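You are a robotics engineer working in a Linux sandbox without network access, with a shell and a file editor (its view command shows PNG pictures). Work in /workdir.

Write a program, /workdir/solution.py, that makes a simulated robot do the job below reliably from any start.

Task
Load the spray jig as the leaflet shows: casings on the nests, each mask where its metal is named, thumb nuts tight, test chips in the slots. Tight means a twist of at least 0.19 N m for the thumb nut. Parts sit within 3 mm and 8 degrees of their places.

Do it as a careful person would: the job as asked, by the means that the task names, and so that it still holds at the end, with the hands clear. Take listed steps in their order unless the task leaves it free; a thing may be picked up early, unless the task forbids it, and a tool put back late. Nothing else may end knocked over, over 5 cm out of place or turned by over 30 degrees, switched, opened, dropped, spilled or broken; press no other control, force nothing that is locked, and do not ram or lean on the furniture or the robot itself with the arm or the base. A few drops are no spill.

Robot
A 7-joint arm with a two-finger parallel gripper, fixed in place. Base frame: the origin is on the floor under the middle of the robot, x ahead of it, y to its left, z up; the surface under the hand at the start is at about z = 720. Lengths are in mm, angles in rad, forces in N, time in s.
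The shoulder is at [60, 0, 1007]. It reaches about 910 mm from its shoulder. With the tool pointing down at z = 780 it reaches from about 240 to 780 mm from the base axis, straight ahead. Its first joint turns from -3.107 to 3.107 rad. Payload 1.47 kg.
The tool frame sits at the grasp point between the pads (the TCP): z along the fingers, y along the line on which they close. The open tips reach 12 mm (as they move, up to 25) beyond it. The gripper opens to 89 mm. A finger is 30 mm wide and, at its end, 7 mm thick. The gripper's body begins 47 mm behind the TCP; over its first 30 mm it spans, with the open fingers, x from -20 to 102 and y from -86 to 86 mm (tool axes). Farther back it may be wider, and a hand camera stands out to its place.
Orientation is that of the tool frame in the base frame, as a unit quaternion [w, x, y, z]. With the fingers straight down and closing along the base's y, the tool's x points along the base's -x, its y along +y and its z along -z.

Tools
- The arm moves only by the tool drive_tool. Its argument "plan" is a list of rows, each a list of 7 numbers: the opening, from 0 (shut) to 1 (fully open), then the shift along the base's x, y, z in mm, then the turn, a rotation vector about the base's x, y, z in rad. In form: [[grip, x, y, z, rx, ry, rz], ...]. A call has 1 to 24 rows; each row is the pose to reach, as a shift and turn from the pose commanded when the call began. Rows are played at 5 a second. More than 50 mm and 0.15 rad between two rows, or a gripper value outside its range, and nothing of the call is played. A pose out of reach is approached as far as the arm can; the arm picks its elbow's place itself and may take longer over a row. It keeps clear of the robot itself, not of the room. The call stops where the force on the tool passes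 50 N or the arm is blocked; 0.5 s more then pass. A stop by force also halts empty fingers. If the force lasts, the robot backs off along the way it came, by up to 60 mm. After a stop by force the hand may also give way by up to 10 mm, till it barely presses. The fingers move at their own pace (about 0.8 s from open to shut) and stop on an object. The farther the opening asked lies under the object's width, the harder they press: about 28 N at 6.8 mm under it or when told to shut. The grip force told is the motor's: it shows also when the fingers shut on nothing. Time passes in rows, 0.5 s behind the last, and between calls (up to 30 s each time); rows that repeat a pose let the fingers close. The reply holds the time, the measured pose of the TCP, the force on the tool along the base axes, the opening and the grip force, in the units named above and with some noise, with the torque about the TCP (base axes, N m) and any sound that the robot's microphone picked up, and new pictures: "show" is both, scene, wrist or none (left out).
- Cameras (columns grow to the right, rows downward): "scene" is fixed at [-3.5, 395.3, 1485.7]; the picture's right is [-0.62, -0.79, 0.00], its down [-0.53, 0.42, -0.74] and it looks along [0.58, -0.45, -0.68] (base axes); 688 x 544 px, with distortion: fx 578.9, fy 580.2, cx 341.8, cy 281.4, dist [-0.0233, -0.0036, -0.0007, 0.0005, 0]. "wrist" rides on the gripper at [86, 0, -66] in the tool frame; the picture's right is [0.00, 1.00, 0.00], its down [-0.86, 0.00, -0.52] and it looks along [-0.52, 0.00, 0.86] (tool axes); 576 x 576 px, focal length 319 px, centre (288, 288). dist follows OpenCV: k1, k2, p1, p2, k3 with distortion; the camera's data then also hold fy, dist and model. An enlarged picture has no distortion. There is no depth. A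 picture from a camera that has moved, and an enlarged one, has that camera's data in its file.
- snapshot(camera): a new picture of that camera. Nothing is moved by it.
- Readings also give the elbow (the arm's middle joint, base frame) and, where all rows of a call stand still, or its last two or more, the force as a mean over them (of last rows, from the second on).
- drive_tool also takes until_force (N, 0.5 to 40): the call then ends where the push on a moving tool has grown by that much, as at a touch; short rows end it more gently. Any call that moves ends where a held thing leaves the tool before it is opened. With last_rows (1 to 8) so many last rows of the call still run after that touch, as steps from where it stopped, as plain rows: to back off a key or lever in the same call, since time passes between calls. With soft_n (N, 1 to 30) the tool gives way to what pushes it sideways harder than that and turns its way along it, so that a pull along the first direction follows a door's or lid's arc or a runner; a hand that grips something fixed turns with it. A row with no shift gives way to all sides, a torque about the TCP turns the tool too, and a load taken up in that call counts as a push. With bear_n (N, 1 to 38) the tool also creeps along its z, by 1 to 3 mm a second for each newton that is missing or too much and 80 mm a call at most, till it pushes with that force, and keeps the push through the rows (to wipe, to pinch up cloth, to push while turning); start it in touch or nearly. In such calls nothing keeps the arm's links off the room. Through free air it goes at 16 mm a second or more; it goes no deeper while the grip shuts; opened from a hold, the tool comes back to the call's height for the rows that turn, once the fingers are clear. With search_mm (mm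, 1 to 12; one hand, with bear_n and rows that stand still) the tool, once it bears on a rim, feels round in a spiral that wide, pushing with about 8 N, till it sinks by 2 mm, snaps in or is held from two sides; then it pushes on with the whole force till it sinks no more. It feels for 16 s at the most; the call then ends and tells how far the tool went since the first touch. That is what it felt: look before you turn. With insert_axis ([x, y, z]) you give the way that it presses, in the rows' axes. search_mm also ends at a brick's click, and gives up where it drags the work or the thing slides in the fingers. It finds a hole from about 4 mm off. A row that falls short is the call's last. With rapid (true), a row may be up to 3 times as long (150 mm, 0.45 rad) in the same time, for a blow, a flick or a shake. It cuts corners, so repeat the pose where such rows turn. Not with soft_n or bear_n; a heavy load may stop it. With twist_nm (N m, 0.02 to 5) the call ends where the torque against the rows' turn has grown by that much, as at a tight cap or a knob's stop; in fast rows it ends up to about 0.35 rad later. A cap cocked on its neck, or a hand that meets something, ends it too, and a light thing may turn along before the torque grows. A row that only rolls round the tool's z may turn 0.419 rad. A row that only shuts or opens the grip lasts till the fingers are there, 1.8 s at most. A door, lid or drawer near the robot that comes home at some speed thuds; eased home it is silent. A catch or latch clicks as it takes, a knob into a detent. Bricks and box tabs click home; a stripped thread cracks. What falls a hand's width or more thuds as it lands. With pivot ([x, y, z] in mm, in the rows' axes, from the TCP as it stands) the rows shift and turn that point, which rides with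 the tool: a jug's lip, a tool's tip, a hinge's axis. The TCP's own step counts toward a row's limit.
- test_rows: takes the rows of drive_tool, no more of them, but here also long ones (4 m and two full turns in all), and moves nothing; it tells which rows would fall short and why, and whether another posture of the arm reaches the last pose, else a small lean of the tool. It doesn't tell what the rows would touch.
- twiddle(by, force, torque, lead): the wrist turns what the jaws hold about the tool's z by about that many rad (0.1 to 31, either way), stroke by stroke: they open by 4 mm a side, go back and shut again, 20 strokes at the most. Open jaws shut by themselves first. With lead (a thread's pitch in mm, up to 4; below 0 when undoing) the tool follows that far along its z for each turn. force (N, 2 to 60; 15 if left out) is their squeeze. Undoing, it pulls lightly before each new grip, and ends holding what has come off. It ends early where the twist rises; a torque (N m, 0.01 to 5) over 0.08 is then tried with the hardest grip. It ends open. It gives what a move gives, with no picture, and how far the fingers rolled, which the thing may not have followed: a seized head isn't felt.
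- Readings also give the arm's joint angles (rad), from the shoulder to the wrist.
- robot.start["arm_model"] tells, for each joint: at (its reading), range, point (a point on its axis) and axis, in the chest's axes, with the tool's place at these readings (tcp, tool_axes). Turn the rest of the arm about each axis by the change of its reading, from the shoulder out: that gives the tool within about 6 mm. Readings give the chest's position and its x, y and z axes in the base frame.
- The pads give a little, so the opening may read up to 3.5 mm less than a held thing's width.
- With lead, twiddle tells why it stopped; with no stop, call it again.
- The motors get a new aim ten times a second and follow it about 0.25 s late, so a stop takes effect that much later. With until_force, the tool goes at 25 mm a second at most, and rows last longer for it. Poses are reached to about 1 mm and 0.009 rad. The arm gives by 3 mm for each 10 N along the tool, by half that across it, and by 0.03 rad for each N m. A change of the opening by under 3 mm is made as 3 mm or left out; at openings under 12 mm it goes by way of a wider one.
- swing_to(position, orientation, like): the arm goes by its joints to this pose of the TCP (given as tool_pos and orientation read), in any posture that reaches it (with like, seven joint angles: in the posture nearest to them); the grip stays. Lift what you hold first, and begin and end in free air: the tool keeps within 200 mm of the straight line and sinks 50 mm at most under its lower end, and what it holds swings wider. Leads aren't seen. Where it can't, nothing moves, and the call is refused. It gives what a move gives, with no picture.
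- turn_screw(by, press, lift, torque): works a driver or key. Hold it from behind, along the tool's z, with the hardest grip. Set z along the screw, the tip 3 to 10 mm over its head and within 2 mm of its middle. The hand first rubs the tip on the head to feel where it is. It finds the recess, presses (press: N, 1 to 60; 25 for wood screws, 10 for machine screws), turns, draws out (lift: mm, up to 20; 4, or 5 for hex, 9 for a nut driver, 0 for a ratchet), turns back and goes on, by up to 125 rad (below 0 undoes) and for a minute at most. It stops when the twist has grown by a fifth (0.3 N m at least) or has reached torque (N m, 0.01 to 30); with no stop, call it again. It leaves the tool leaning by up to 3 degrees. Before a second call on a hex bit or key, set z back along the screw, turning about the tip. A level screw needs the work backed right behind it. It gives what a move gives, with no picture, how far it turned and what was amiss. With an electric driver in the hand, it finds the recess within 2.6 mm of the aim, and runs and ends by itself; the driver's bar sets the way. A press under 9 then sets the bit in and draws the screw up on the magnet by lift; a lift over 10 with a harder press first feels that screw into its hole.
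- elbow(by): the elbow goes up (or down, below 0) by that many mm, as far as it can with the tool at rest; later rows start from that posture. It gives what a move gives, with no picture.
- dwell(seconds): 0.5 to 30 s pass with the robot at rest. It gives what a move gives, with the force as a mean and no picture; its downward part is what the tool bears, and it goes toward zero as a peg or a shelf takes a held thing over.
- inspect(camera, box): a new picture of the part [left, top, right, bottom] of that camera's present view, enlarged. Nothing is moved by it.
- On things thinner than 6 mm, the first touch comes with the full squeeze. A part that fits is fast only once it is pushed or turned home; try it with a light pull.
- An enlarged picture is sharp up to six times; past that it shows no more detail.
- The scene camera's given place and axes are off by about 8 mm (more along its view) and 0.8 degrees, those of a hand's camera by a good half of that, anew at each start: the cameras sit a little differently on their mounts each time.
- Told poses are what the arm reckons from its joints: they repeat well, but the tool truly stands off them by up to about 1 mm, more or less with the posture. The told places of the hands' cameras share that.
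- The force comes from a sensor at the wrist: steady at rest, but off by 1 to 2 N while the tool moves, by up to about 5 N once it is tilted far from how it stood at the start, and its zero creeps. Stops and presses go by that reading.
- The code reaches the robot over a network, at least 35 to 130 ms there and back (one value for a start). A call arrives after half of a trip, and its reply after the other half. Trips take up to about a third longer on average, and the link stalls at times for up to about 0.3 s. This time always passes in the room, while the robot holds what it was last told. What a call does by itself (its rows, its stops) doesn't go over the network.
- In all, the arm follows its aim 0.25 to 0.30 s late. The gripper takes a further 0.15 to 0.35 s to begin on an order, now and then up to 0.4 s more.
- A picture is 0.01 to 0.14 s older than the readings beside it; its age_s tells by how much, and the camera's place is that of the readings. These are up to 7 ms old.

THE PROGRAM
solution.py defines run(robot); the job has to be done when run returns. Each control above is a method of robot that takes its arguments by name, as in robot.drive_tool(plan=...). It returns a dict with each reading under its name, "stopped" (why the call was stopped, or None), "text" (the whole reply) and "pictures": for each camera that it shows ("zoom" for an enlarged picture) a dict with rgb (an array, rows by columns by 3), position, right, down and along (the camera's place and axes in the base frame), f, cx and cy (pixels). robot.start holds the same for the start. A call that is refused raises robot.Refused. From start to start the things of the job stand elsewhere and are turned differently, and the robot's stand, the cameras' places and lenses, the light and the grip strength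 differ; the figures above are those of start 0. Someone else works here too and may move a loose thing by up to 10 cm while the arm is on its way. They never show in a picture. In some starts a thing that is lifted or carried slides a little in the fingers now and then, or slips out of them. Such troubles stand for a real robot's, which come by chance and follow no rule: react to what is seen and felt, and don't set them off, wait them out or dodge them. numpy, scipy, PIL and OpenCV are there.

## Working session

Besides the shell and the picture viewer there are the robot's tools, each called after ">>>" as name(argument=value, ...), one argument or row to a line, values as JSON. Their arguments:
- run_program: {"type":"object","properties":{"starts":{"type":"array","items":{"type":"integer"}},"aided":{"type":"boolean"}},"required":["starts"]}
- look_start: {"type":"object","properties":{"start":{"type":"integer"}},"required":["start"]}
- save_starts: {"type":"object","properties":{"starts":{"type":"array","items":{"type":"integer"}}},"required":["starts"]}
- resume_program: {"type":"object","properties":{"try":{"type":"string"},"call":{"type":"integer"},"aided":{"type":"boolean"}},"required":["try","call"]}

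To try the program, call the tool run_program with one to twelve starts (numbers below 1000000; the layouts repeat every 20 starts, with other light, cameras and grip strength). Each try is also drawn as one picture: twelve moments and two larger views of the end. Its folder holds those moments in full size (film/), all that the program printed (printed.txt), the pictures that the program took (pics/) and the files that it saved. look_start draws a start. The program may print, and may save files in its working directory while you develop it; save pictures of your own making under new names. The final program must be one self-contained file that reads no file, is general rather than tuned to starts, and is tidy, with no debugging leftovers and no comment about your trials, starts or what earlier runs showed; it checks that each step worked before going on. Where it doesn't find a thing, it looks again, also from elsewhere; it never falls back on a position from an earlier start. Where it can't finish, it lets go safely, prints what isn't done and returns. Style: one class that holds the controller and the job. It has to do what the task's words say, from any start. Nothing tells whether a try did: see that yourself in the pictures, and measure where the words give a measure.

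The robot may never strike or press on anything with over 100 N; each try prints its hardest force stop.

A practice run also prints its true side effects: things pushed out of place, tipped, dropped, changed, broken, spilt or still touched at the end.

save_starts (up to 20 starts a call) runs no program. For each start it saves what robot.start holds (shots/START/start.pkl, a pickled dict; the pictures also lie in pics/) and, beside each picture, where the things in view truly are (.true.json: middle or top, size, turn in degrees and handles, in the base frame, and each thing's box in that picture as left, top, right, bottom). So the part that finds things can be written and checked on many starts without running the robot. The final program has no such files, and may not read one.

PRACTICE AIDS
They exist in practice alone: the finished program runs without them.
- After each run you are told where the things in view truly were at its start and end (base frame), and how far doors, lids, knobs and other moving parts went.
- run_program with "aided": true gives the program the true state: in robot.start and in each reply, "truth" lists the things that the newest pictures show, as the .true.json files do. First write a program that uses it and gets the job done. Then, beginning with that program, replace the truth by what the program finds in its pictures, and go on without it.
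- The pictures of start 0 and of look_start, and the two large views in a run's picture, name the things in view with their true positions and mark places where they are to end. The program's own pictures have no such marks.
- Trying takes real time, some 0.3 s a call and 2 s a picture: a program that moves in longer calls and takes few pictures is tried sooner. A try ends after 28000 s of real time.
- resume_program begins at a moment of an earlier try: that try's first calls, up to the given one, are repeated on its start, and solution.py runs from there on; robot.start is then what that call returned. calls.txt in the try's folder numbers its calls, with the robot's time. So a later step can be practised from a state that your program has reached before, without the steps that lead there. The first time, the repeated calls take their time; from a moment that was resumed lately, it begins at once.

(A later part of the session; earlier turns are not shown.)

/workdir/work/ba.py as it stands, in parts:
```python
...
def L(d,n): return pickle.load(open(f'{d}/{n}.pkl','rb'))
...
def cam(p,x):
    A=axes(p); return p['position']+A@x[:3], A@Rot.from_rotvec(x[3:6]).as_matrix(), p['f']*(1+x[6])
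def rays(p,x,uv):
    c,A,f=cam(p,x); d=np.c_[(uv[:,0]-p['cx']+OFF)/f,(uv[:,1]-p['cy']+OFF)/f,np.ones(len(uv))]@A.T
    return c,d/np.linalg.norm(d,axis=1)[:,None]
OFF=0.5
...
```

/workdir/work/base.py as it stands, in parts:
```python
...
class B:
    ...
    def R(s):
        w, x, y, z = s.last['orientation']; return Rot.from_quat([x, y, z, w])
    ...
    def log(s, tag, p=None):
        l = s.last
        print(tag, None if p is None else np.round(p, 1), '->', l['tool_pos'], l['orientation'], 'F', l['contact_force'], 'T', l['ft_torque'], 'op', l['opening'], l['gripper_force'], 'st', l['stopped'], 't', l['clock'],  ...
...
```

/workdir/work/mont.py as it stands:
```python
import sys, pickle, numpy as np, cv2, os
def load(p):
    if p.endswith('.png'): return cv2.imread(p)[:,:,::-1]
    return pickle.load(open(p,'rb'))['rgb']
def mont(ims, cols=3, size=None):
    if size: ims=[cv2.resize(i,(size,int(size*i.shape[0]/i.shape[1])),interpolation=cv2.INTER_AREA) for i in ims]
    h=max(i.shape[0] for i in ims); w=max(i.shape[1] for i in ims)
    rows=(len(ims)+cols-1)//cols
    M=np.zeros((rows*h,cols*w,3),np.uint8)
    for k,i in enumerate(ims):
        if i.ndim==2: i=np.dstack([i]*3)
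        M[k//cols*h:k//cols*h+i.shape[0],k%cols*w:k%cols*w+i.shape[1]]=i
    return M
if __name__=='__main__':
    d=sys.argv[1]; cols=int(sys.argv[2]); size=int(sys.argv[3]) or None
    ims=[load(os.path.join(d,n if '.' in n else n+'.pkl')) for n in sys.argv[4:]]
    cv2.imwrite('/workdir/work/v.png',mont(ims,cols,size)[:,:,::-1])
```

View /workdir/work/v.png

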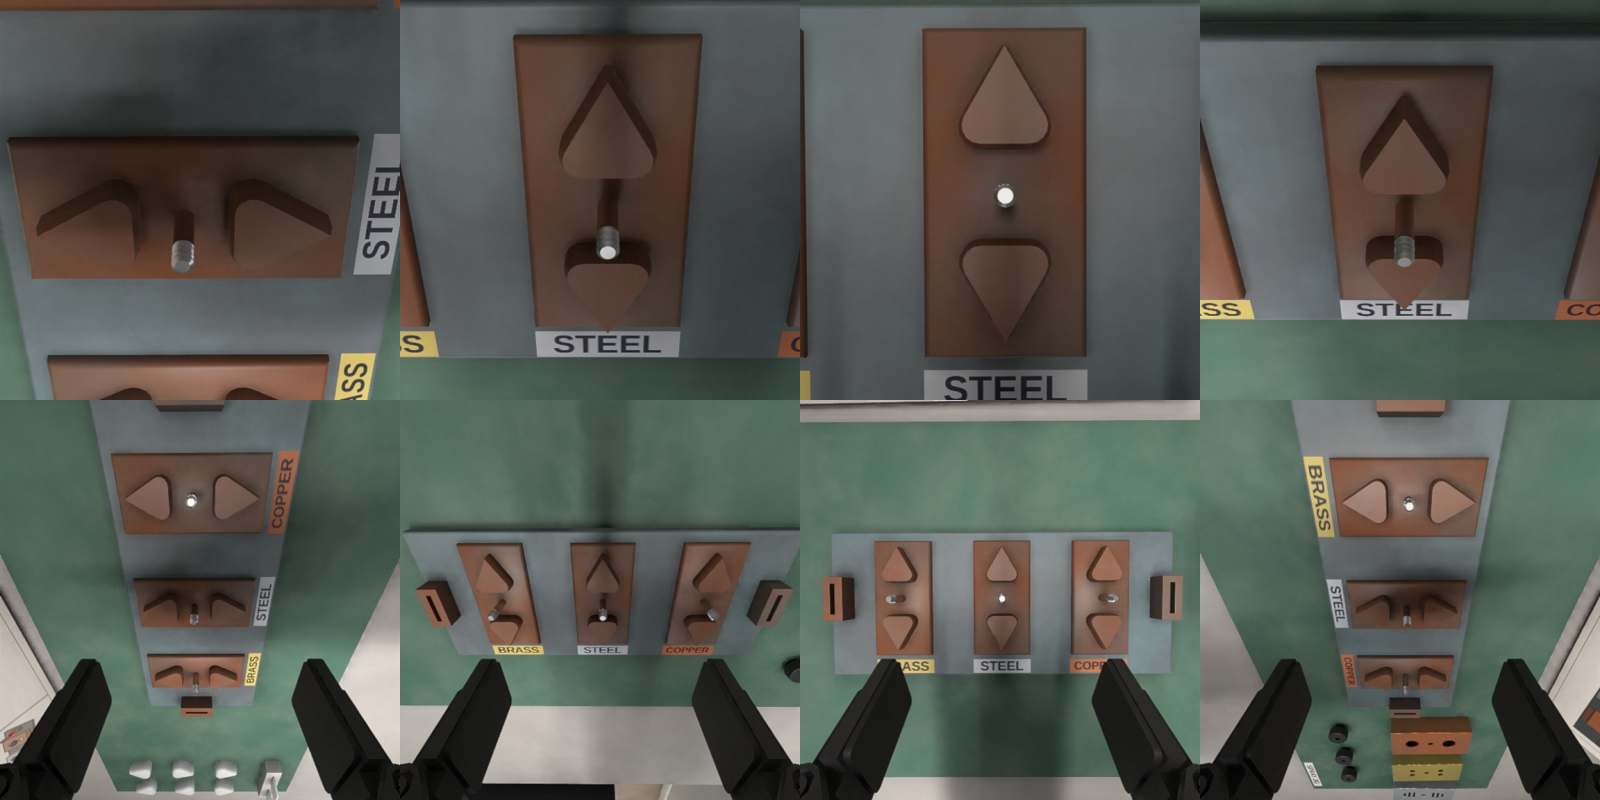

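```bash
cd /workdir; cat > work/rect.py <<'EOF'
import sys; sys.path.insert(0,'/workdir/work')
from ba import *
from mont import mont
def proj(p,x,X):
    c,A,f=cam(p,x); q=(X-c)@A
    return np.stack([f*q[...,0]/q[...,2]+p['cx']-OFF,f*q[...,1]/q[...,2]+p['cy']-OFF],-1)
def rect(p,x,cx,cy,z,hx,hy,s=5,grid=10):
    X,Y=np.meshgrid(np.arange(cx+hx,cx-hx,-1/s),np.arange(cy+hy,cy-hy,-1/s),indexing='ij')
    uv=proj(p,x,np.stack([X,Y,np.full_like(X,z)],-1)).astype('f4')
    im=cv2.remap(p['rgb'],uv[...,0],uv[...,1],cv2.INTER_LINEAR)
    im=(255*(im/255.)**0.7).astype(np.uint8)
    if grid:
        for g in range(int(np.ceil((cx-hx)/grid))*grid,int(cx+hx),grid):
            r=int(round((cx+hx-g)*s)); im[min(r,im.shape[0]-1),::4]=(255,255,0); cv2.putText(im,str(g),(0,r),0,0.35,(255,255,0))
        for g in range(int(np.ceil((cy-hy)/grid))*grid,int(cy+hy),grid):
            r=int(round((cy+hy-g)*s)); im[::4,min(r,im.shape[1]-1)]=(255,255,0); cv2.putText(im,str(g),(r,10),0,0.35,(255,255,0))
    return im
def tri(obs,x):
    A=np.zeros((3,3));b=np.zeros(3)
    for p,uv in obs:
        c,d=rays(p,x,np.array([uv],float)); d=d[0]; M=np.eye(3)-np.outer(d,d); A+=M; b+=M@c
    return np.linalg.solve(A,b)
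EOF
python3 - <<'EOF'
import sys; sys.path.insert(0,'/workdir/work')
from rect import *
d='runs/003_start0'; x=np.load(d+'/x.npy')
k=576/400
print('stud',tri([(L(d,'z02'),(182*k,263*k)),(L(d,'z05'),(208*k,252*k)),(L(d,'z06'),(205*k,196*k)),(L(d,'z07'),(204*k,259*k))],x))
print('tip',tri([(L(d,'z02'),(37*k,236*k)),(L(d,'z05'),(208*k,83*k)),(L(d,'z06'),(205*k,45*k)),(L(d,'z07'),(204*k,119*k))],x))
print('plate',tri([(L(d,'z02'),(32*k,278*k)),(L(d,'z05'),(114*k,40*k)),(L(d,'z06'),(123*k,29*k)),(L(d,'z07'),(116*k,72*k))],x))
print('label',tri([(L(d,'z02'),(354*k,274*k)),(L(d,'z05'),(136*k,331*k)),(L(d,'z06'),(124*k,370*k)),(L(d,'z07'),(140*k,300*k))],x))
k=576/480
print('slot',tri([(L(d,'slot0'),((1131-960)*k,(565-480)*k)),(L(d,'slot1'),(164*k,(1105-960)*k)),(L(d,'slot2'),((566-480)*k,(1320-960)*k))],x))
EOF
```

```text
stud [ 630.11415463 -106.93258283  766.65048921]
tip [ 671.58980502 -106.97912098  753.79865721]
plate [678.918393   -82.94357114 742.20661788]
label [576.56339056 -82.27224193 739.25961307]
slot [648.04805426  37.84672628 754.82518886]
```

```bash
cd /workdir; python3 - <<'EOF'
import sys; sys.path.insert(0,'/workdir/work')
from rect import *
d='runs/003_start0'; x=np.load(d+'/x.npy')
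a=rect(L(d,'z06'),x,630,-107,754,55,30,s=7)
b=rect(L(d,'z06'),x,625,-107,742.5,60,30,s=7)
c=rect(L(d,'slot0'),x,630,30,755,25,18,s=14)
e=rect(L(d,'cas0'),x,585,220,738,25,20,s=12)
M=np.zeros((840,420*2+504+480,3),np.uint8)
M[:a.shape[0],:a.shape[1]]=a; M[:b.shape[0],420:420+b.shape[1]]=b[:840]; M[:c.shape[0],840:840+c.shape[1]]=c; M[:e.shape[0],1344:1344+e.shape[1]]=e[:,:480]
cv2.imwrite('work/v.png',M[:,:,::-1])
EOF
python3 work/mont.py runs/003_start0 5 380 cas1 cas2 cas3 cas4 cas5; cp work/v.png work/v1.png; python3 - <<'EOF'
import sys; sys.path.insert(0,'/workdir/work')
from rect import *
d='runs/003_start0'; x=np.load(d+'/x.npy')
a=rect(L(d,'z06'),x,630,-107,754,55,30,s=7)
b=rect(L(d,'z06'),x,625,-107,742.5,60,30,s=7)
c=rect(L(d,'slot0'),x,630,30,755,25,18,s=14)
e=rect(L(d,'cas0'),x,585,220,738,25,20,s=12)
M=np.zeros((840,420*2+504+480,3),np.uint8)
M[:a.shape[0],:a.shape[1]]=a; M[:b.shape[0],420:420+b.shape[1]]=b[:840]; M[:c.shape[0],840:840+c.shape[1]]=c; M[:e.shape[0],1344:1344+e.shape[1]]=e[:,:480]
cv2.imwrite('work/v.png',M[:,:,::-1])
EOF
```

```text
(no output)
```

View /workdir/work/v.png

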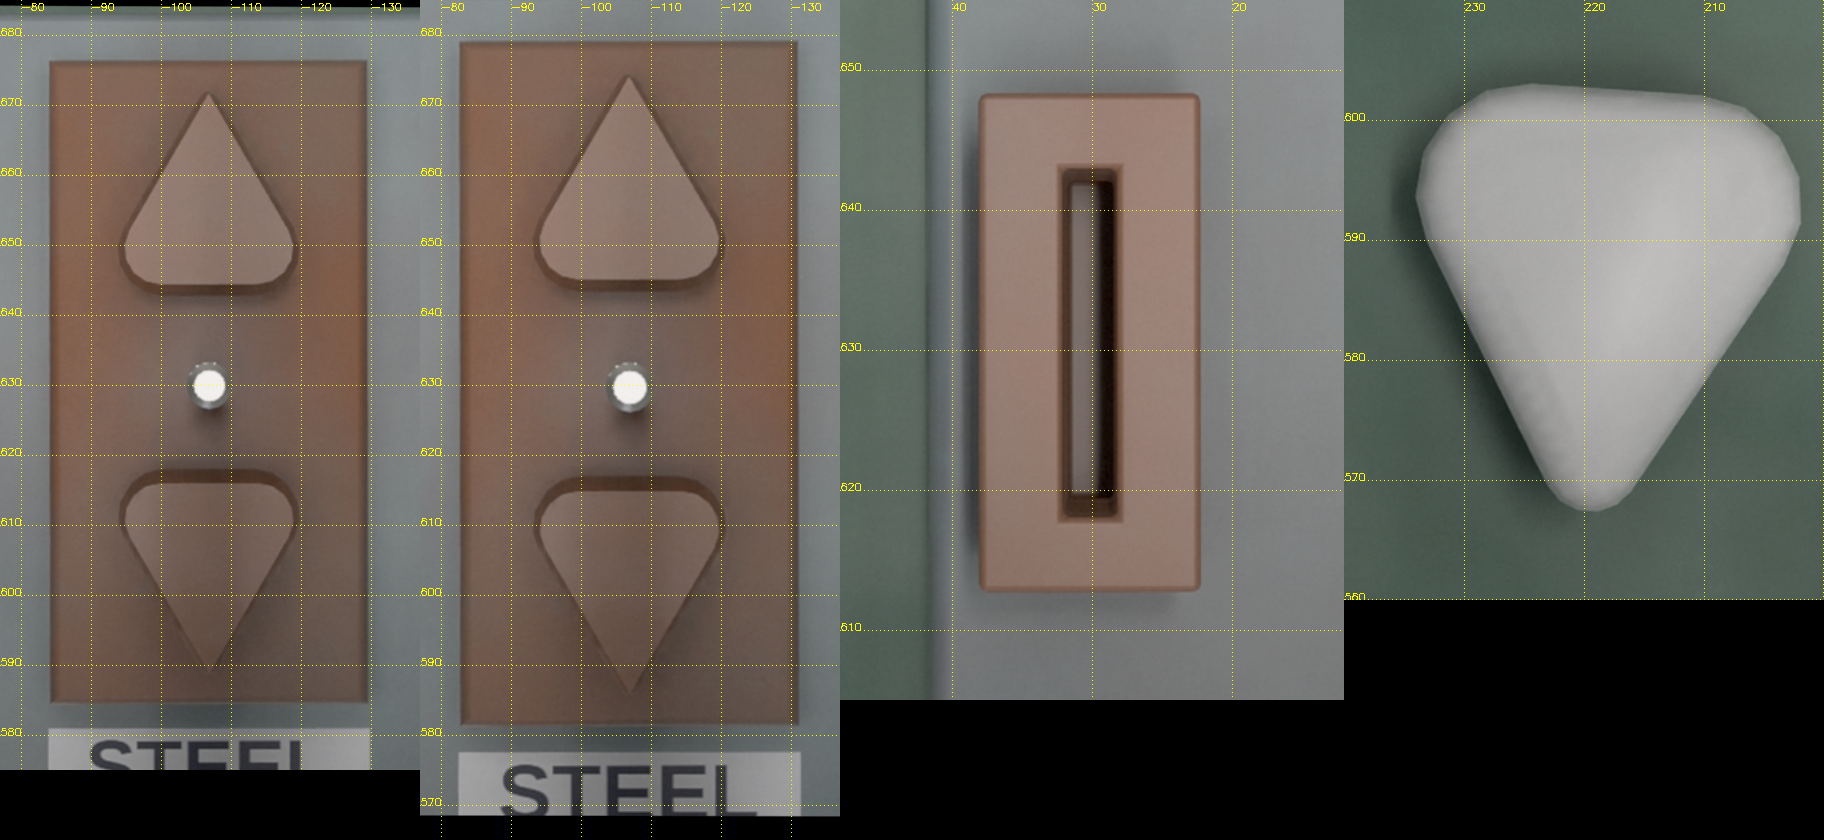

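View /workdir/work/v1.png

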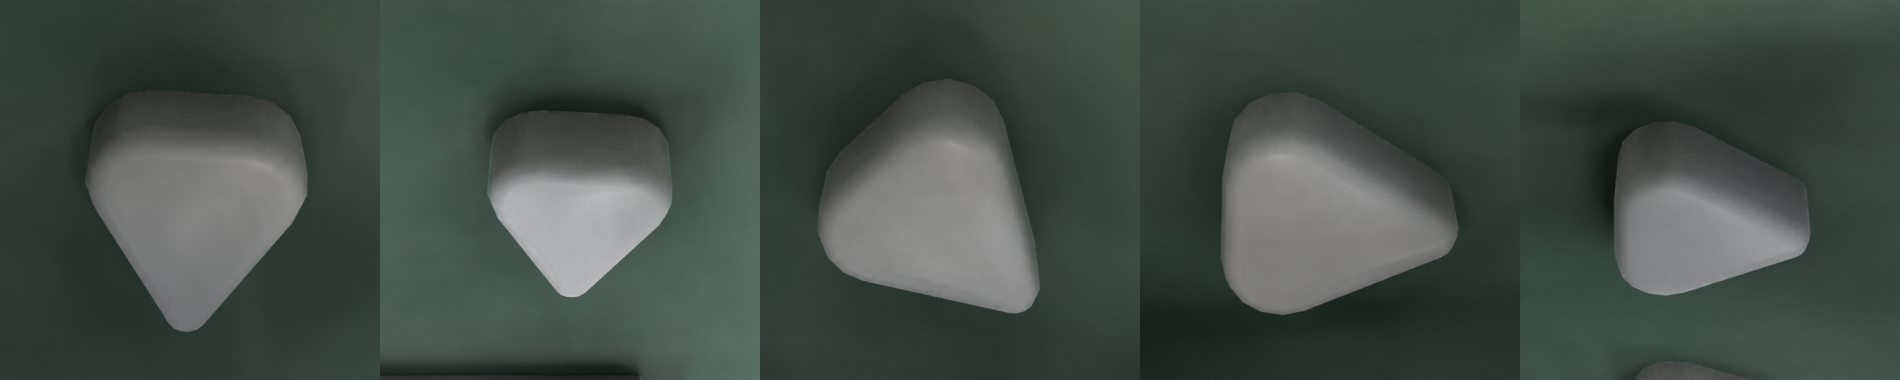

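```bash
cd /workdir; python3 - <<'EOF'
import sys; sys.path.insert(0,'/workdir/work')
from rect import *
np.set_printoptions(precision=3,suppress=True)
for s in range(0,20,3):
    d=pickle.load(open(f'shots/{s}/start.pkl','rb')); w,x,y,z=d['orientation']; R=Rot.from_quat([x,y,z,w]); p=d['pictures']['wrist']
    print(s,R.inv().apply(p['position']-d['tool_pos']),R.inv().apply(p['along']),R.inv().apply(p['right']))
for k in range(0,12,2):
    p=L('runs/003_start0','c%02d'%k); w,x,y,z=p['orientation']; R=Rot.from_quat([x,y,z,w])
    print(k,R.inv().apply(p['position']-p['tool_pos']),R.inv().apply(p['along']),R.inv().apply(p['right']))
ims=[pickle.load(open(f'shots/{s}/start.pkl','rb'))['pictures']['scene']['rgb'] for s in (4,12,13,15,19,7)]
cv2.imwrite('work/v.png',mont(ims,3)[:,:,::-1])
EOF
```

```text
0 [ 86.3    -0.934 -66.998] [-0.516 -0.     0.856] [-0.001  1.     0.   ]
3 [ 87.199  -0.809 -67.099] [-0.518  0.     0.856] [0.001 1.    0.   ]
6 [ 85.732  -0.803 -66.932] [-0.518  0.     0.855] [-0.001  1.    -0.001]
9 [ 86.999   0.374 -66.5  ] [-0.518  0.001  0.856] [ 0.001  1.    -0.001]
12 [ 85.932  -0.572 -66.628] [-0.517  0.     0.856] [0.002 1.    0.   ]
15 [ 85.901   0.328 -66.9  ] [-0.517  0.     0.856] [0.002 1.    0.001]
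18 [ 85.967  -0.216 -66.772] [-0.517  0.001  0.856] [0.003 1.    0.   ]
0 [ 86.822  -1.278 -67.185] [-0.515 -0.     0.857] [0.001 1.    0.001]
2 [ 87.505  -0.419 -67.123] [-0.516  0.001  0.857] [-0.001  1.    -0.002]
4 [ 87.159   0.97  -67.207] [-0.517  0.002  0.856] [-0.     1.    -0.002]
6 [ 86.97    1.14  -67.049] [-0.519  0.001  0.855] [ 0.001  1.    -0.001]
8 [ 86.722   0.757 -66.777] [-0.52   0.002  0.854] [ 0.002  1.    -0.001]
10 [ 85.495   0.326 -66.879] [-0.518 -0.001  0.856] [-0.     1.     0.001]
```

View /workdir/work/v.png

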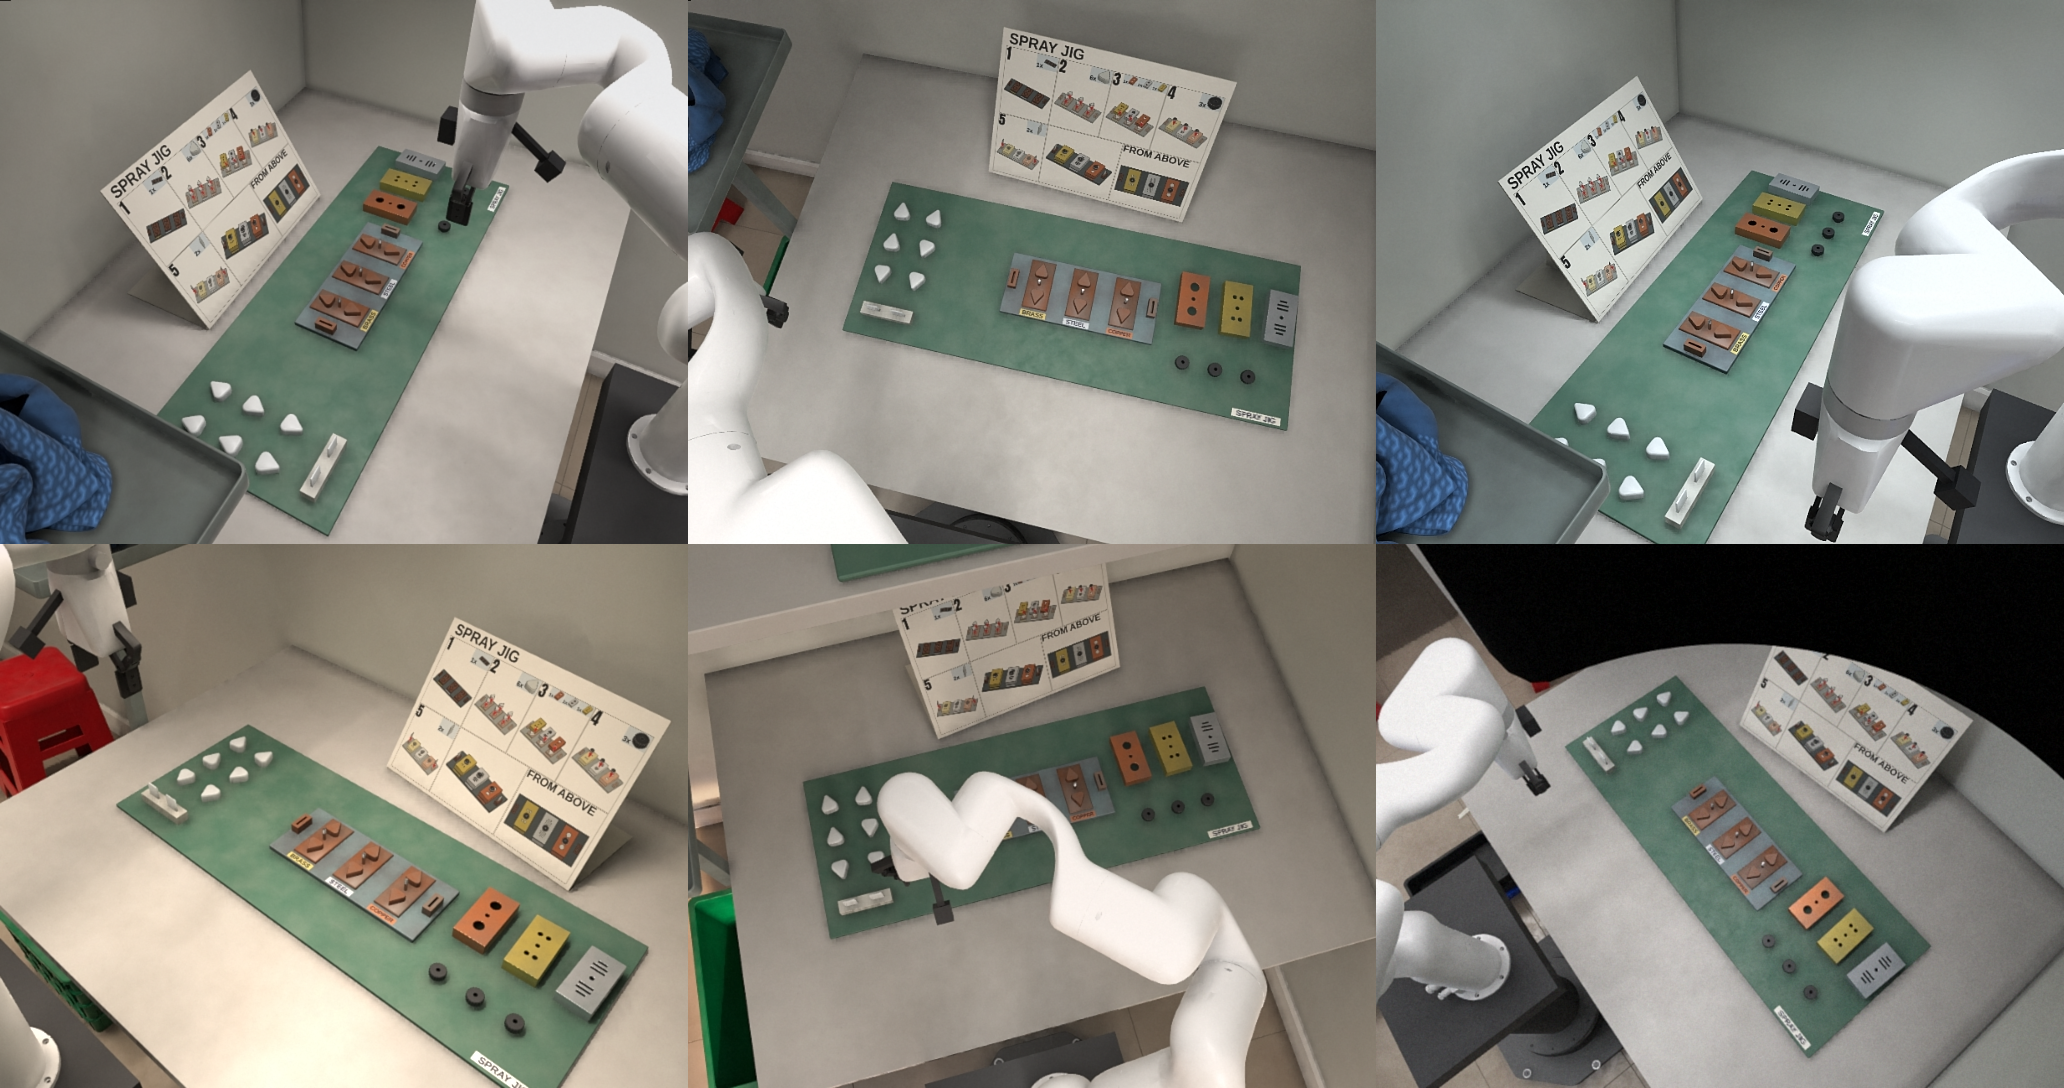

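```bash
cd /workdir; python3 - <<'EOF'
import sys; sys.path.insert(0,'/workdir/work')
from rect import *
S=lambda s: pickle.load(open(f'shots/{s}/start.pkl','rb'))['pictures']['scene']
z=np.zeros(7)
print('tray near',tri([(S(4),(243,475)),(S(13),(229,475)),(S(1),(144,402)),(S(2),(204,474)),(S(3),(185,396)),(S(11),(214,276))],z))
print('tray far',tri([(S(12),(102,32)),(S(9),(145,8)),(S(3),(32,236)),(S(11),(80,222))],z))
print('leaflet bl',tri([(S(4),(208,329)),(S(12),(301,171)),(S(15),(387,225)),(S(8),(304,198))],z))
print('leaflet br',tri([(S(4),(320,198)),(S(12),(496,221)),(S(15),(571,346)),(S(8),(530,205))],z))
print('leaflet tl',tri([(S(4),(100,190)),(S(12),(316,28)),(S(15),(456,74)),(S(8),(303,33))],z))
EOF
```

```text
tray near [ 464.8216984   431.06607776 1117.40467951]
tray far [ 785.00562607  400.02665528 1110.00178036]
leaflet bl [879.34936427  74.36154246 687.86308362]
leaflet br [ 858.52857276 -357.35319789  685.6899681 ]
leaflet tl [1048.37477893   63.23315407  946.99457988]
```

```bash
cd /workdir; cat > work/geo.py <<'EOF'
import sys; sys.path.insert(0,'/workdir/work')
import pickle, numpy as np, cv2
from scipy.spatial.transform import Rotation as Rot
from scipy.ndimage import map_coordinates
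from scipy.optimize import least_squares
from mont import mont
np.set_printoptions(precision=3,suppress=True,linewidth=160)
def L(d,n): return pickle.load(open(f'{d}/{n}.pkl','rb'))
def pose(t=(0,0,0),rv=(0,0,0)):
    T=np.eye(4); T[:3,:3]=Rot.from_rotvec(rv).as_matrix(); T[:3,3]=t; return T
def tool(p):
    w,x,y,z=p['orientation']; return pose(p['tool_pos'],Rot.from_quat([x,y,z,w]).as_rotvec())
M0=np.eye(4); a=np.arcsin(0.517); M0[:3,:3]=np.array([[0,1,0],[-np.cos(a),0,-np.sin(a)],[-np.sin(a),0,np.cos(a)]]).T; M0[:3,3]=[86.5,0,-67]
def mount(m): return pose(m[:3])@M0@pose(rv=m[3:6])
def ap(T,P): return P@T[:3,:3].T+T[:3,3]
def px(p,Q,k=0): return np.c_[p['f']*(1+k)*Q[:,0]/Q[:,2]+p['cx']-0.5,p['f']*(1+k)*Q[:,1]/Q[:,2]+p['cy']-0.5]
def feat(p):
    if 'ft' not in p:
        r=cv2.GaussianBlur(p['rgb'].astype('f4'),(0,0),0.8); l=np.log(r+12)
        y=l@np.array([.3,.59,.11],'f4'); p['ft']=np.dstack([y,2.5*(l[...,0]-l[...,1]),2.0*(l[...,2]-l[...,1])])
    return p['ft']
def search(p,uv,n,reach):
    s=np.arange(-reach-1,reach+1.01,0.5); g=(uv[:,None]+n[:,None]*s[None,:,None]).astype('f4')
    pr=cv2.remap(feat(p),g[...,0],g[...,1],cv2.INTER_LINEAR,borderMode=cv2.BORDER_REPLICATE)
    d=np.linalg.norm(pr[:,2:]-pr[:,:-2],axis=2); s=s[1:-1]
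    pk=(d[:,1:-1]>=d[:,2:])&(d[:,1:-1]>d[:,:-2]); sc=d[:,1:-1]*pk*np.exp(-0.5*(s[1:-1]/reach)**2)
    i=sc.argmax(1)+1; r=np.arange(len(i)); a,b,c=d[r,i-1],d[r,i],d[r,i+1]
    off=s[i]+0.25*(a-c)/np.minimum(a-2*b+c,-1e-6)
    ok=(sc.max(1)>0.02)&(uv.min(1)>3)&(uv.max(1)<572)
    return off,ok
def loop(V,z,ns):
    V=np.asarray(V,float); W=np.roll(V,-1,0); P=[];D=[]
    for a,b,n in zip(V,W,ns):
        t=(np.arange(n)+.5)/max(n,1); P.append(a+(b-a)*t[:,None]); D.append(np.tile((b-a)/np.linalg.norm(b-a),(n,1)))
    P=np.vstack(P);D=np.vstack(D); return np.c_[P,np.full(len(P),z)],np.c_[D,np.zeros(len(P))]
def box(cx,cy,hx,hy,z,nx,ny): return loop([(cx-hx,cy-hy),(cx+hx,cy-hy),(cx+hx,cy+hy),(cx-hx,cy+hy)],z,[nx,ny,nx,ny])
def draw(p,uv,ok=None,s=1):
    im=(255*(p['rgb']/255.)**0.7).astype(np.uint8); im=cv2.resize(im,None,fx=s,fy=s,interpolation=cv2.INTER_CUBIC)
    for k,(u,v) in enumerate(uv):
        u,v=int(round((u+.5)*s-.5)),int(round((v+.5)*s-.5))
        if 0<=u<im.shape[1] and 0<=v<im.shape[0]: im[v,u]=(0,255,255) if ok is None or ok[k] else (255,0,0)
    return im
EOF
cat > work/fitjig.py <<'EOF'
from geo import *
d='runs/003_start0'
P=[L(d,'c%02d'%k) for k in range(12)]+[L(d,'z%02d'%k) for k in range(12)]+[L(d,'slot%d'%k) for k in range(3)]
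G=dict(bx=-5,bhx=63,bhy=150,bz=-27.7,pitch=80,phx=49,phy=24,pz=-24.5,nz=-13,nb=14.3,nt=41.5,nw=7,nr=5,sy=137,shx=18,shy=8,sz=-12,ohx=12.8,ohy=2.3,lx=-59.5,lhx=6,lhy=24,sr=2.3)
K=list(G)
def jig(g):
    g=dict(zip(K,g)); E=[box(g['bx'],0,g['bhx'],g['bhy'],g['bz'],30,60)]
    for y in (-g['pitch'],0,g['pitch']):
        E.append(box(0,y,g['phx'],g['phy'],g['pz'],30,16)); E.append(box(g['lx'],y,g['lhx'],g['lhy'],g['bz'],4,16))
        a=np.radians(np.arange(0,360,30)); E.append(loop(np.c_[np.cos(a),np.sin(a)]*g['sr']+[0,y],0,[1]*12))
        a=np.radians(np.linspace(60,180,7)); arc=np.c_[g['nb']+g['nr']+g['nr']*np.cos(a),g['nw']+g['nr']*np.sin(a)]
        V=np.vstack([[g['nt'],0],arc,(arc*[1,-1])[::-1]])
        for s in (1,-1): E.append(loop(V*[s,1]+[0,y],g['nz'],[12]+[1]*6+[8]+[1]*6+[12]))
    for y in (-g['sy'],g['sy']):
        E.append(box(0,y,g['shx'],g['shy'],g['sz'],20,8)); E.append(box(0,y,g['ohx'],g['ohy'],g['sz'],16,3))
    return np.vstack([e[0] for e in E]),np.vstack([e[1] for e in E])
n=len(P)
x=np.r_[630,-106,767,0, -1,0,9,0,-0.005,0,0, list(G.values()), np.zeros(3*n)]
def uvs(x,i,X): 
    T=np.linalg.inv(pose(x[11+len(K)+3*i:][:3])@tool(P[i])@mount(x[4:10]))@pose(x[:3],[0,0,x[3]]); return px(P[i],ap(T,X),x[10])
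for it,mm in enumerate((2,1.5,1,0.7,0.6,0.5)):
    X,D=jig(x[11:11+len(K)]); obs=[]
    for i,p in enumerate(P):
        uv=uvs(x,i,X); t=uvs(x,i,X+D*.1)-uv; t/=np.linalg.norm(t,axis=1)[:,None]; nn=np.c_[-t[:,1],t[:,0]]
        off,ok=search(p,uv,nn,max(1.5,round(mm*p['f']/200))); obs.append((uv+nn*off[:,None],nn,ok))
    def res(x):
        X,_=jig(x[11:11+len(K)])
        return np.concatenate([((uvs(x,i,X)-o[0])*o[1]).sum(1)[o[2]]*200/P[i]['f'] for i,o in enumerate(obs)]+[x[11+len(K):]*2])
    for _ in range(3):
        r=res(x); J=np.array([(res(x+e*1e-4)-r)/1e-4 for e in np.eye(len(x))]).T
        w=1/(1+(r/(0.3*mm))**2); w[-3*n:]=1; x=x-np.linalg.solve(J.T@(J*w[:,None])+1e-6*np.eye(len(x)),J.T@(w*r))
    print(x[:11],np.median(abs(r)))
print(dict(zip(K,np.round(x[11:11+len(K)],2).tolist()))); print(x[11+len(K):].reshape(-1,3).std(0),x[4:11].tolist())
X,_=jig(x[11:11+len(K)])
cv2.imwrite('work/v.png',mont([draw(P[i],uvs(x,i,X),obs[i][2]) for i in (5,14,19)],3)[:,:,::-1])
EOF
time python3 work/fitjig.py
```

```text
[ 630.241 -105.56   767.127   -0.      -1.151   -0.022    9.494    0.001   -0.005    0.001   -0.003] 0.2253278338983253
[ 630.296 -105.493  767.249    0.      -1.262   -0.208    9.652    0.001   -0.004    0.001   -0.006] 0.16578502940410791
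[ 630.298 -105.483  767.36     0.      -1.281   -0.217    9.609    0.002   -0.004    0.001   -0.006] 0.15849814299112552
[ 630.301 -105.483  767.348   -0.      -1.178   -0.197    9.585    0.001   -0.004    0.001   -0.006] 0.1355225637613135
[ 630.302 -105.482  767.336    0.      -1.146   -0.199    9.588    0.001   -0.004    0.001   -0.006] 0.13505936767922935
[ 630.3   -105.479  767.299    0.      -1.084   -0.209    9.567    0.001   -0.004    0.001   -0.005] 0.12792804087614723
{'bx': -4.85, 'bhx': 62.32, 'bhy': 149.4, 'bz': -29.1, 'pitch': 80.92, 'phx': 49.43, 'phy': 24.36, 'pz': -26.32, 'nz': -14.63, 'nb': 14.27, 'nt': 41.97, 'nw': 6.99, 'nr': 5.23, 'sy': 137.21, 'shx': 18.03, 'shy': 8.06, 'sz': -13.22, 'ohx': 12.26, 'ohy': 1.64, 'lx': -60.31, 'lhx': 6.33, 'lhy': 25.2, 'sr': 2.23}
[0.12  0.155 0.107] [-1.083667938519078, -0.2088450613432156, 9.567004416500692, 0.0008015819493114836, -0.0038437000160070397, 0.0010881408839389822, -0.005172645650488826]
real	0m12.122s
user	0m13.900s
sys	0m0.264s
```

View /workdir/work/v.png

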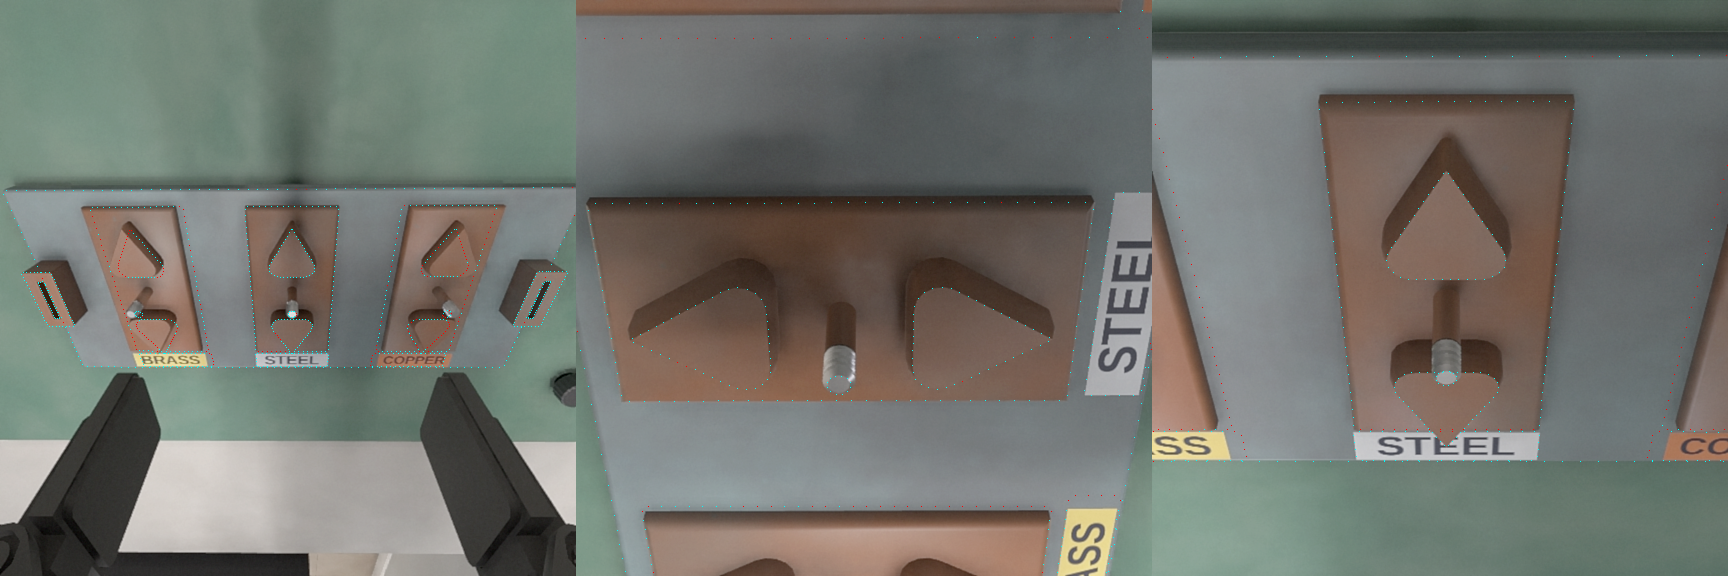

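```bash
cd /workdir; python3 - <<'EOF'
s=open('work/fitjig.py').read()
s=s.replace("pitch=80,","pitch=84.5,").replace("bz=-27.7","bz=-29").replace("pz=-24.5","pz=-25.5").replace("nz=-13,","nz=-14.5,").replace("sz=-12,","sz=-13,").replace("lx=-59.5","lx=-60").replace("lhy=24,","lhy=25,").replace("ohx=12.8,ohy=2.3","ohx=12.3,ohy=1.7")
s=s.replace("def jig(g):","def jig(g,c):").replace("E=[box(g['bx'],0,g['bhx'],g['bhy'],g['bz'],30,60)]","E=[sil(box(g['bx'],0,g['bhx'],g['bhy'],g['bz'],30,60),-39,c)]").replace("E.append(box(0,y,g['phx'],g['phy'],g['pz'],30,16))","E.append(sil(box(0,y,g['phx'],g['phy'],g['pz'],30,16),g['bz'],c))")
s=s.replace("K=list(G)","""K=list(G)
C=[(tool(p)@M0)[:3,3]-[630,-105.5,767] for p in P]
def sil(e,z,c):
    X,D=e; X=X.copy(); X[((c-X)*np.c_[D[:,1],-D[:,0],D[:,2]]).sum(1)>0,2]=z; return X,D""")
s=s.replace("X,D=jig(x[11:11+len(K)]); obs=[]","obs=[]").replace("        uv=uvs(x,i,X); t=","        X,D=jig(x[11:11+len(K)],C[i]); uv=uvs(x,i,X); t=")
s=s.replace("        X,_=jig(x[11:11+len(K)])\n","").replace("[((uvs(x,i,X)-o[0])","[((uvs(x,i,JG(tuple(x[11:11+len(K)]),i))-o[0])").replace("\nX,_=jig(x[11:11+len(K)])\n","\n").replace("draw(P[i],uvs(x,i,X)","draw(P[i],uvs(x,i,JG(tuple(x[11:11+len(K)]),i))")
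s=s.replace("n=len(P)","n=len(P)\nimport functools\nJG=functools.lru_cache(2000)(lambda g,i:jig(g,C[i])[0])")
open('work/fitjig.py','w').write(s)
EOF
time python3 work/fitjig.py
```

```text
[ 630.243 -105.463  767.198   -0.      -0.887   -0.214    9.619   -0.      -0.004    0.001   -0.003] 0.13106904256421276
[ 630.265 -105.457  767.26    -0.      -0.706   -0.242    9.395   -0.      -0.004    0.001   -0.002] 0.1272170706675601
[ 630.269 -105.459  767.281    0.      -0.677   -0.235    9.335   -0.      -0.004    0.001   -0.002] 0.12230693107078079
[ 630.268 -105.46   767.28     0.      -0.64    -0.225    9.258   -0.      -0.004    0.001   -0.002] 0.11761595892196906
[ 630.268 -105.462  767.272   -0.      -0.614   -0.22     9.221   -0.001   -0.004    0.001   -0.002] 0.11543158467947309
[ 630.265 -105.463  767.271    0.      -0.602   -0.217    9.19    -0.001   -0.004    0.001   -0.001] 0.11385920428161664
{'bx': -4.78, 'bhx': 62.01, 'bhy': 149.0, 'bz': -28.75, 'pitch': 85.08, 'phx': 49.24, 'phy': 24.24, 'pz': -25.89, 'nz': -14.52, 'nb': 14.25, 'nt': 42.03, 'nw': 6.94, 'nr': 5.29, 'sy': 137.23, 'shx': 18.03, 'shy': 8.06, 'sz': -13.31, 'ohx': 12.26, 'ohy': 1.63, 'lx': -60.15, 'lhx': 6.32, 'lhy': 25.23, 'sr': 2.24}
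[0.117 0.147 0.061] [-0.6015229707571393, -0.21731707472643225, 9.189572694398388, -0.0005240920267374549, -0.00384135563958837, 0.0012124964649377946, -0.0014560925157389639]
real	0m37.244s
user	0m39.115s
sys	0m0.256s
```

View /workdir/work/v.png

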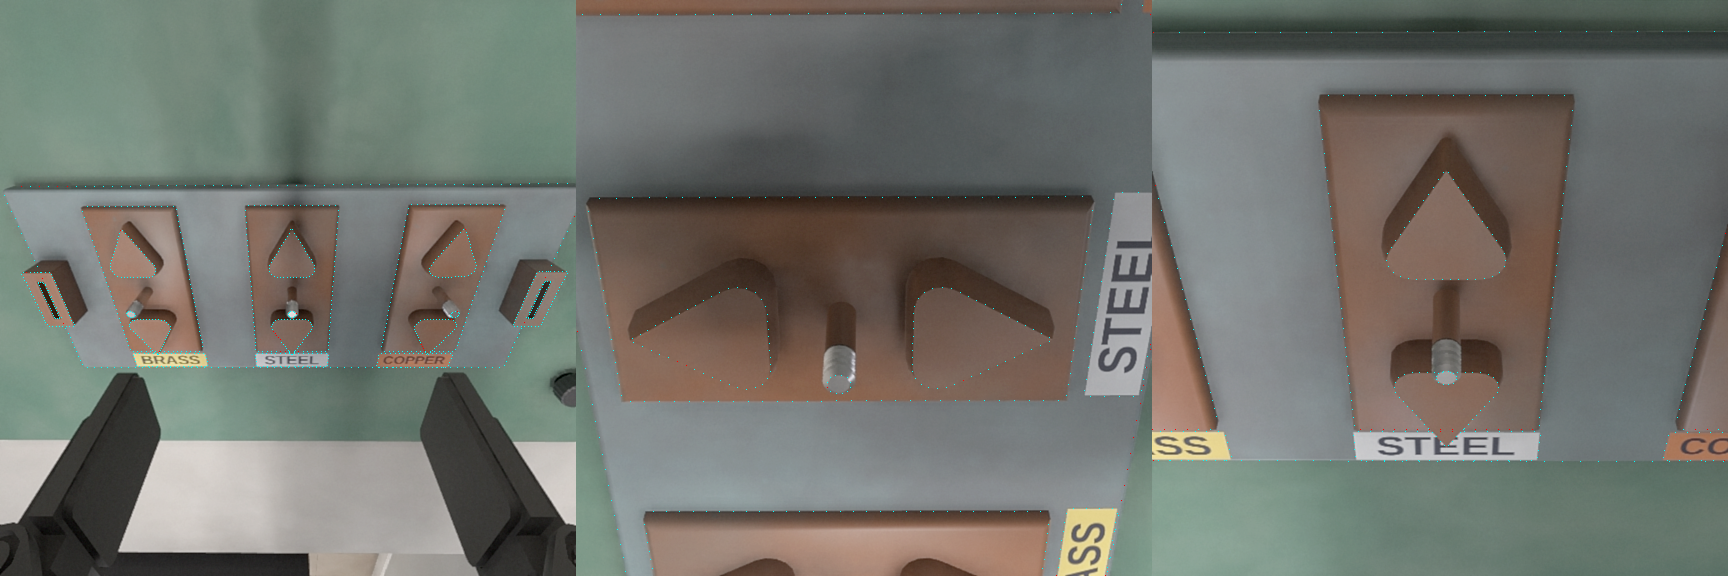

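```bash
cd /workdir; cat > work/base.py <<'EOF'
import numpy as np, cv2, pickle
from scipy.spatial.transform import Rotation as Rot
np.set_printoptions(precision=2, suppress=True)
def down(yaw=0.0, pitch=0.0):
    return Rot.from_euler('z', yaw) * Rot.from_euler('y', pitch) * Rot.from_quat([0, 1, 0, 0])
class B:
    def __init__(s, robot):
        s.r = robot; s.last = robot.start; s.grip = 1.0; s.sync(); s.quiet = False
    def sync(s): s.cp = s.p; s.cR = s.R
    @property
    def p(s): return np.array(s.last['tool_pos'], float)
    @property
    def R(s):
        w, x, y, z = s.last['orientation']; return Rot.from_quat([x, y, z, w])
    def go(s, p=None, R=None, grip=None, step=45, hold=0, tag='go', **kw):
        p = s.cp if p is None else np.array(p, float); R = s.cR if R is None else R
        if grip is not None: s.grip = grip
        for _ in range(5):
            d = p - s.cp; rv = (R * s.cR.inv()).as_rotvec()
            n = max(1, int(np.ceil(max(np.linalg.norm(d) / step, np.linalg.norm(rv) / 0.14))))
            m = min(n, 24 - hold)
            rows = [[s.grip, *(d * (i + 1) / n), *(rv * (i + 1) / n)] for i in range(m)]
            rows += [rows[-1]] * hold
            s.last = s.r.drive_tool(plan=[[float(v) for v in r] for r in rows], **kw)
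            s.cp = s.cp + d * m / n; s.cR = Rot.from_rotvec(rv * m / n) * s.cR
            if s.last['stopped'] or 'bear_n' in kw: s.sync(); break
            if m == n: break
        if not s.quiet or s.last['stopped']: s.log(tag, p, R)
        return s.last
    def log(s, tag, p=None, R=None):
        l = s.last
        print(tag, s.p, '' if p is None else f'e {s.p - p} {(s.R * R.inv()).as_rotvec() * 1000}', 'F', l['contact_force'], 'op', l['opening'], l['gripper_force'], 't', l['clock'], (l['stopped'] or '')[:70])
    def keep(s, name, r, cam):
        pickle.dump(dict(r['pictures'][cam], tool_pos=r['tool_pos'], orientation=r['orientation'], opening=r['opening']), open(name + '.pkl', 'wb'))
    def snap(s, name, cam='wrist'):
        r = s.r.snapshot(camera=cam); s.keep(name, r, cam); return r
    def zoom(s, name, box, cam='wrist'):
        r = s.r.inspect(camera=cam, box=box); s.keep(name, r, 'zoom'); return r
EOF
cat work/base.py > solution.py; cat >> solution.py <<'EOF'
def run(robot):
    b = B(robot)
    print(b.last['joint angles'], b.last['elbow'])
    b.go([500, -50, 950], down(1.5)); print(b.last['joint angles'], b.last['elbow'])
    b.go([550, -50, 900], down(3.14)); print(b.last['joint angles'], b.last['elbow'])
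    b.last = robot.elbow(by=100); print(b.last['text']); b.log('elb', b.cp, b.cR)
    b.go(); 
    b.go([630, -105, 820]); print(b.last['joint angles'], b.last['elbow'])
    for k in range(3): b.go(hold=2, tag='still')
    for k in range(6): b.go(b.cp + [0.3, 0.3, 0], tag='+.3')
    for k in range(6): b.go(b.cp - [0.3, 0.3, 0], tag='-.3')
    for k in range(6): b.go(b.cp - [0, 0, 3], tag='dn')
    T = np.array([640, -90, 810.])
    b.go(T)
    for k in range(4): b.go(b.cp + T - b.p, down(3.14) * b.R.inv() * b.cR, tag='fix'); print('   ', b.p - T, (b.R * down(3.14).inv()).as_rotvec() * 1000)
    r = b.snap('a'); print(r['text'])
    for p, lean in (([719, 290, 800], 0), ([719, 290, 800], 0.25), ([665, -487, 800], 0.3), ([665, -487, 800], 0.4)):
        print(robot.test_rows(plan=[[1.0, *map(float, np.array(p) - b.cp), *map(float, (down(3.14, lean) * b.cR.inv()).as_rotvec())]])['text'])
EOF
```

```text
(no output)
```

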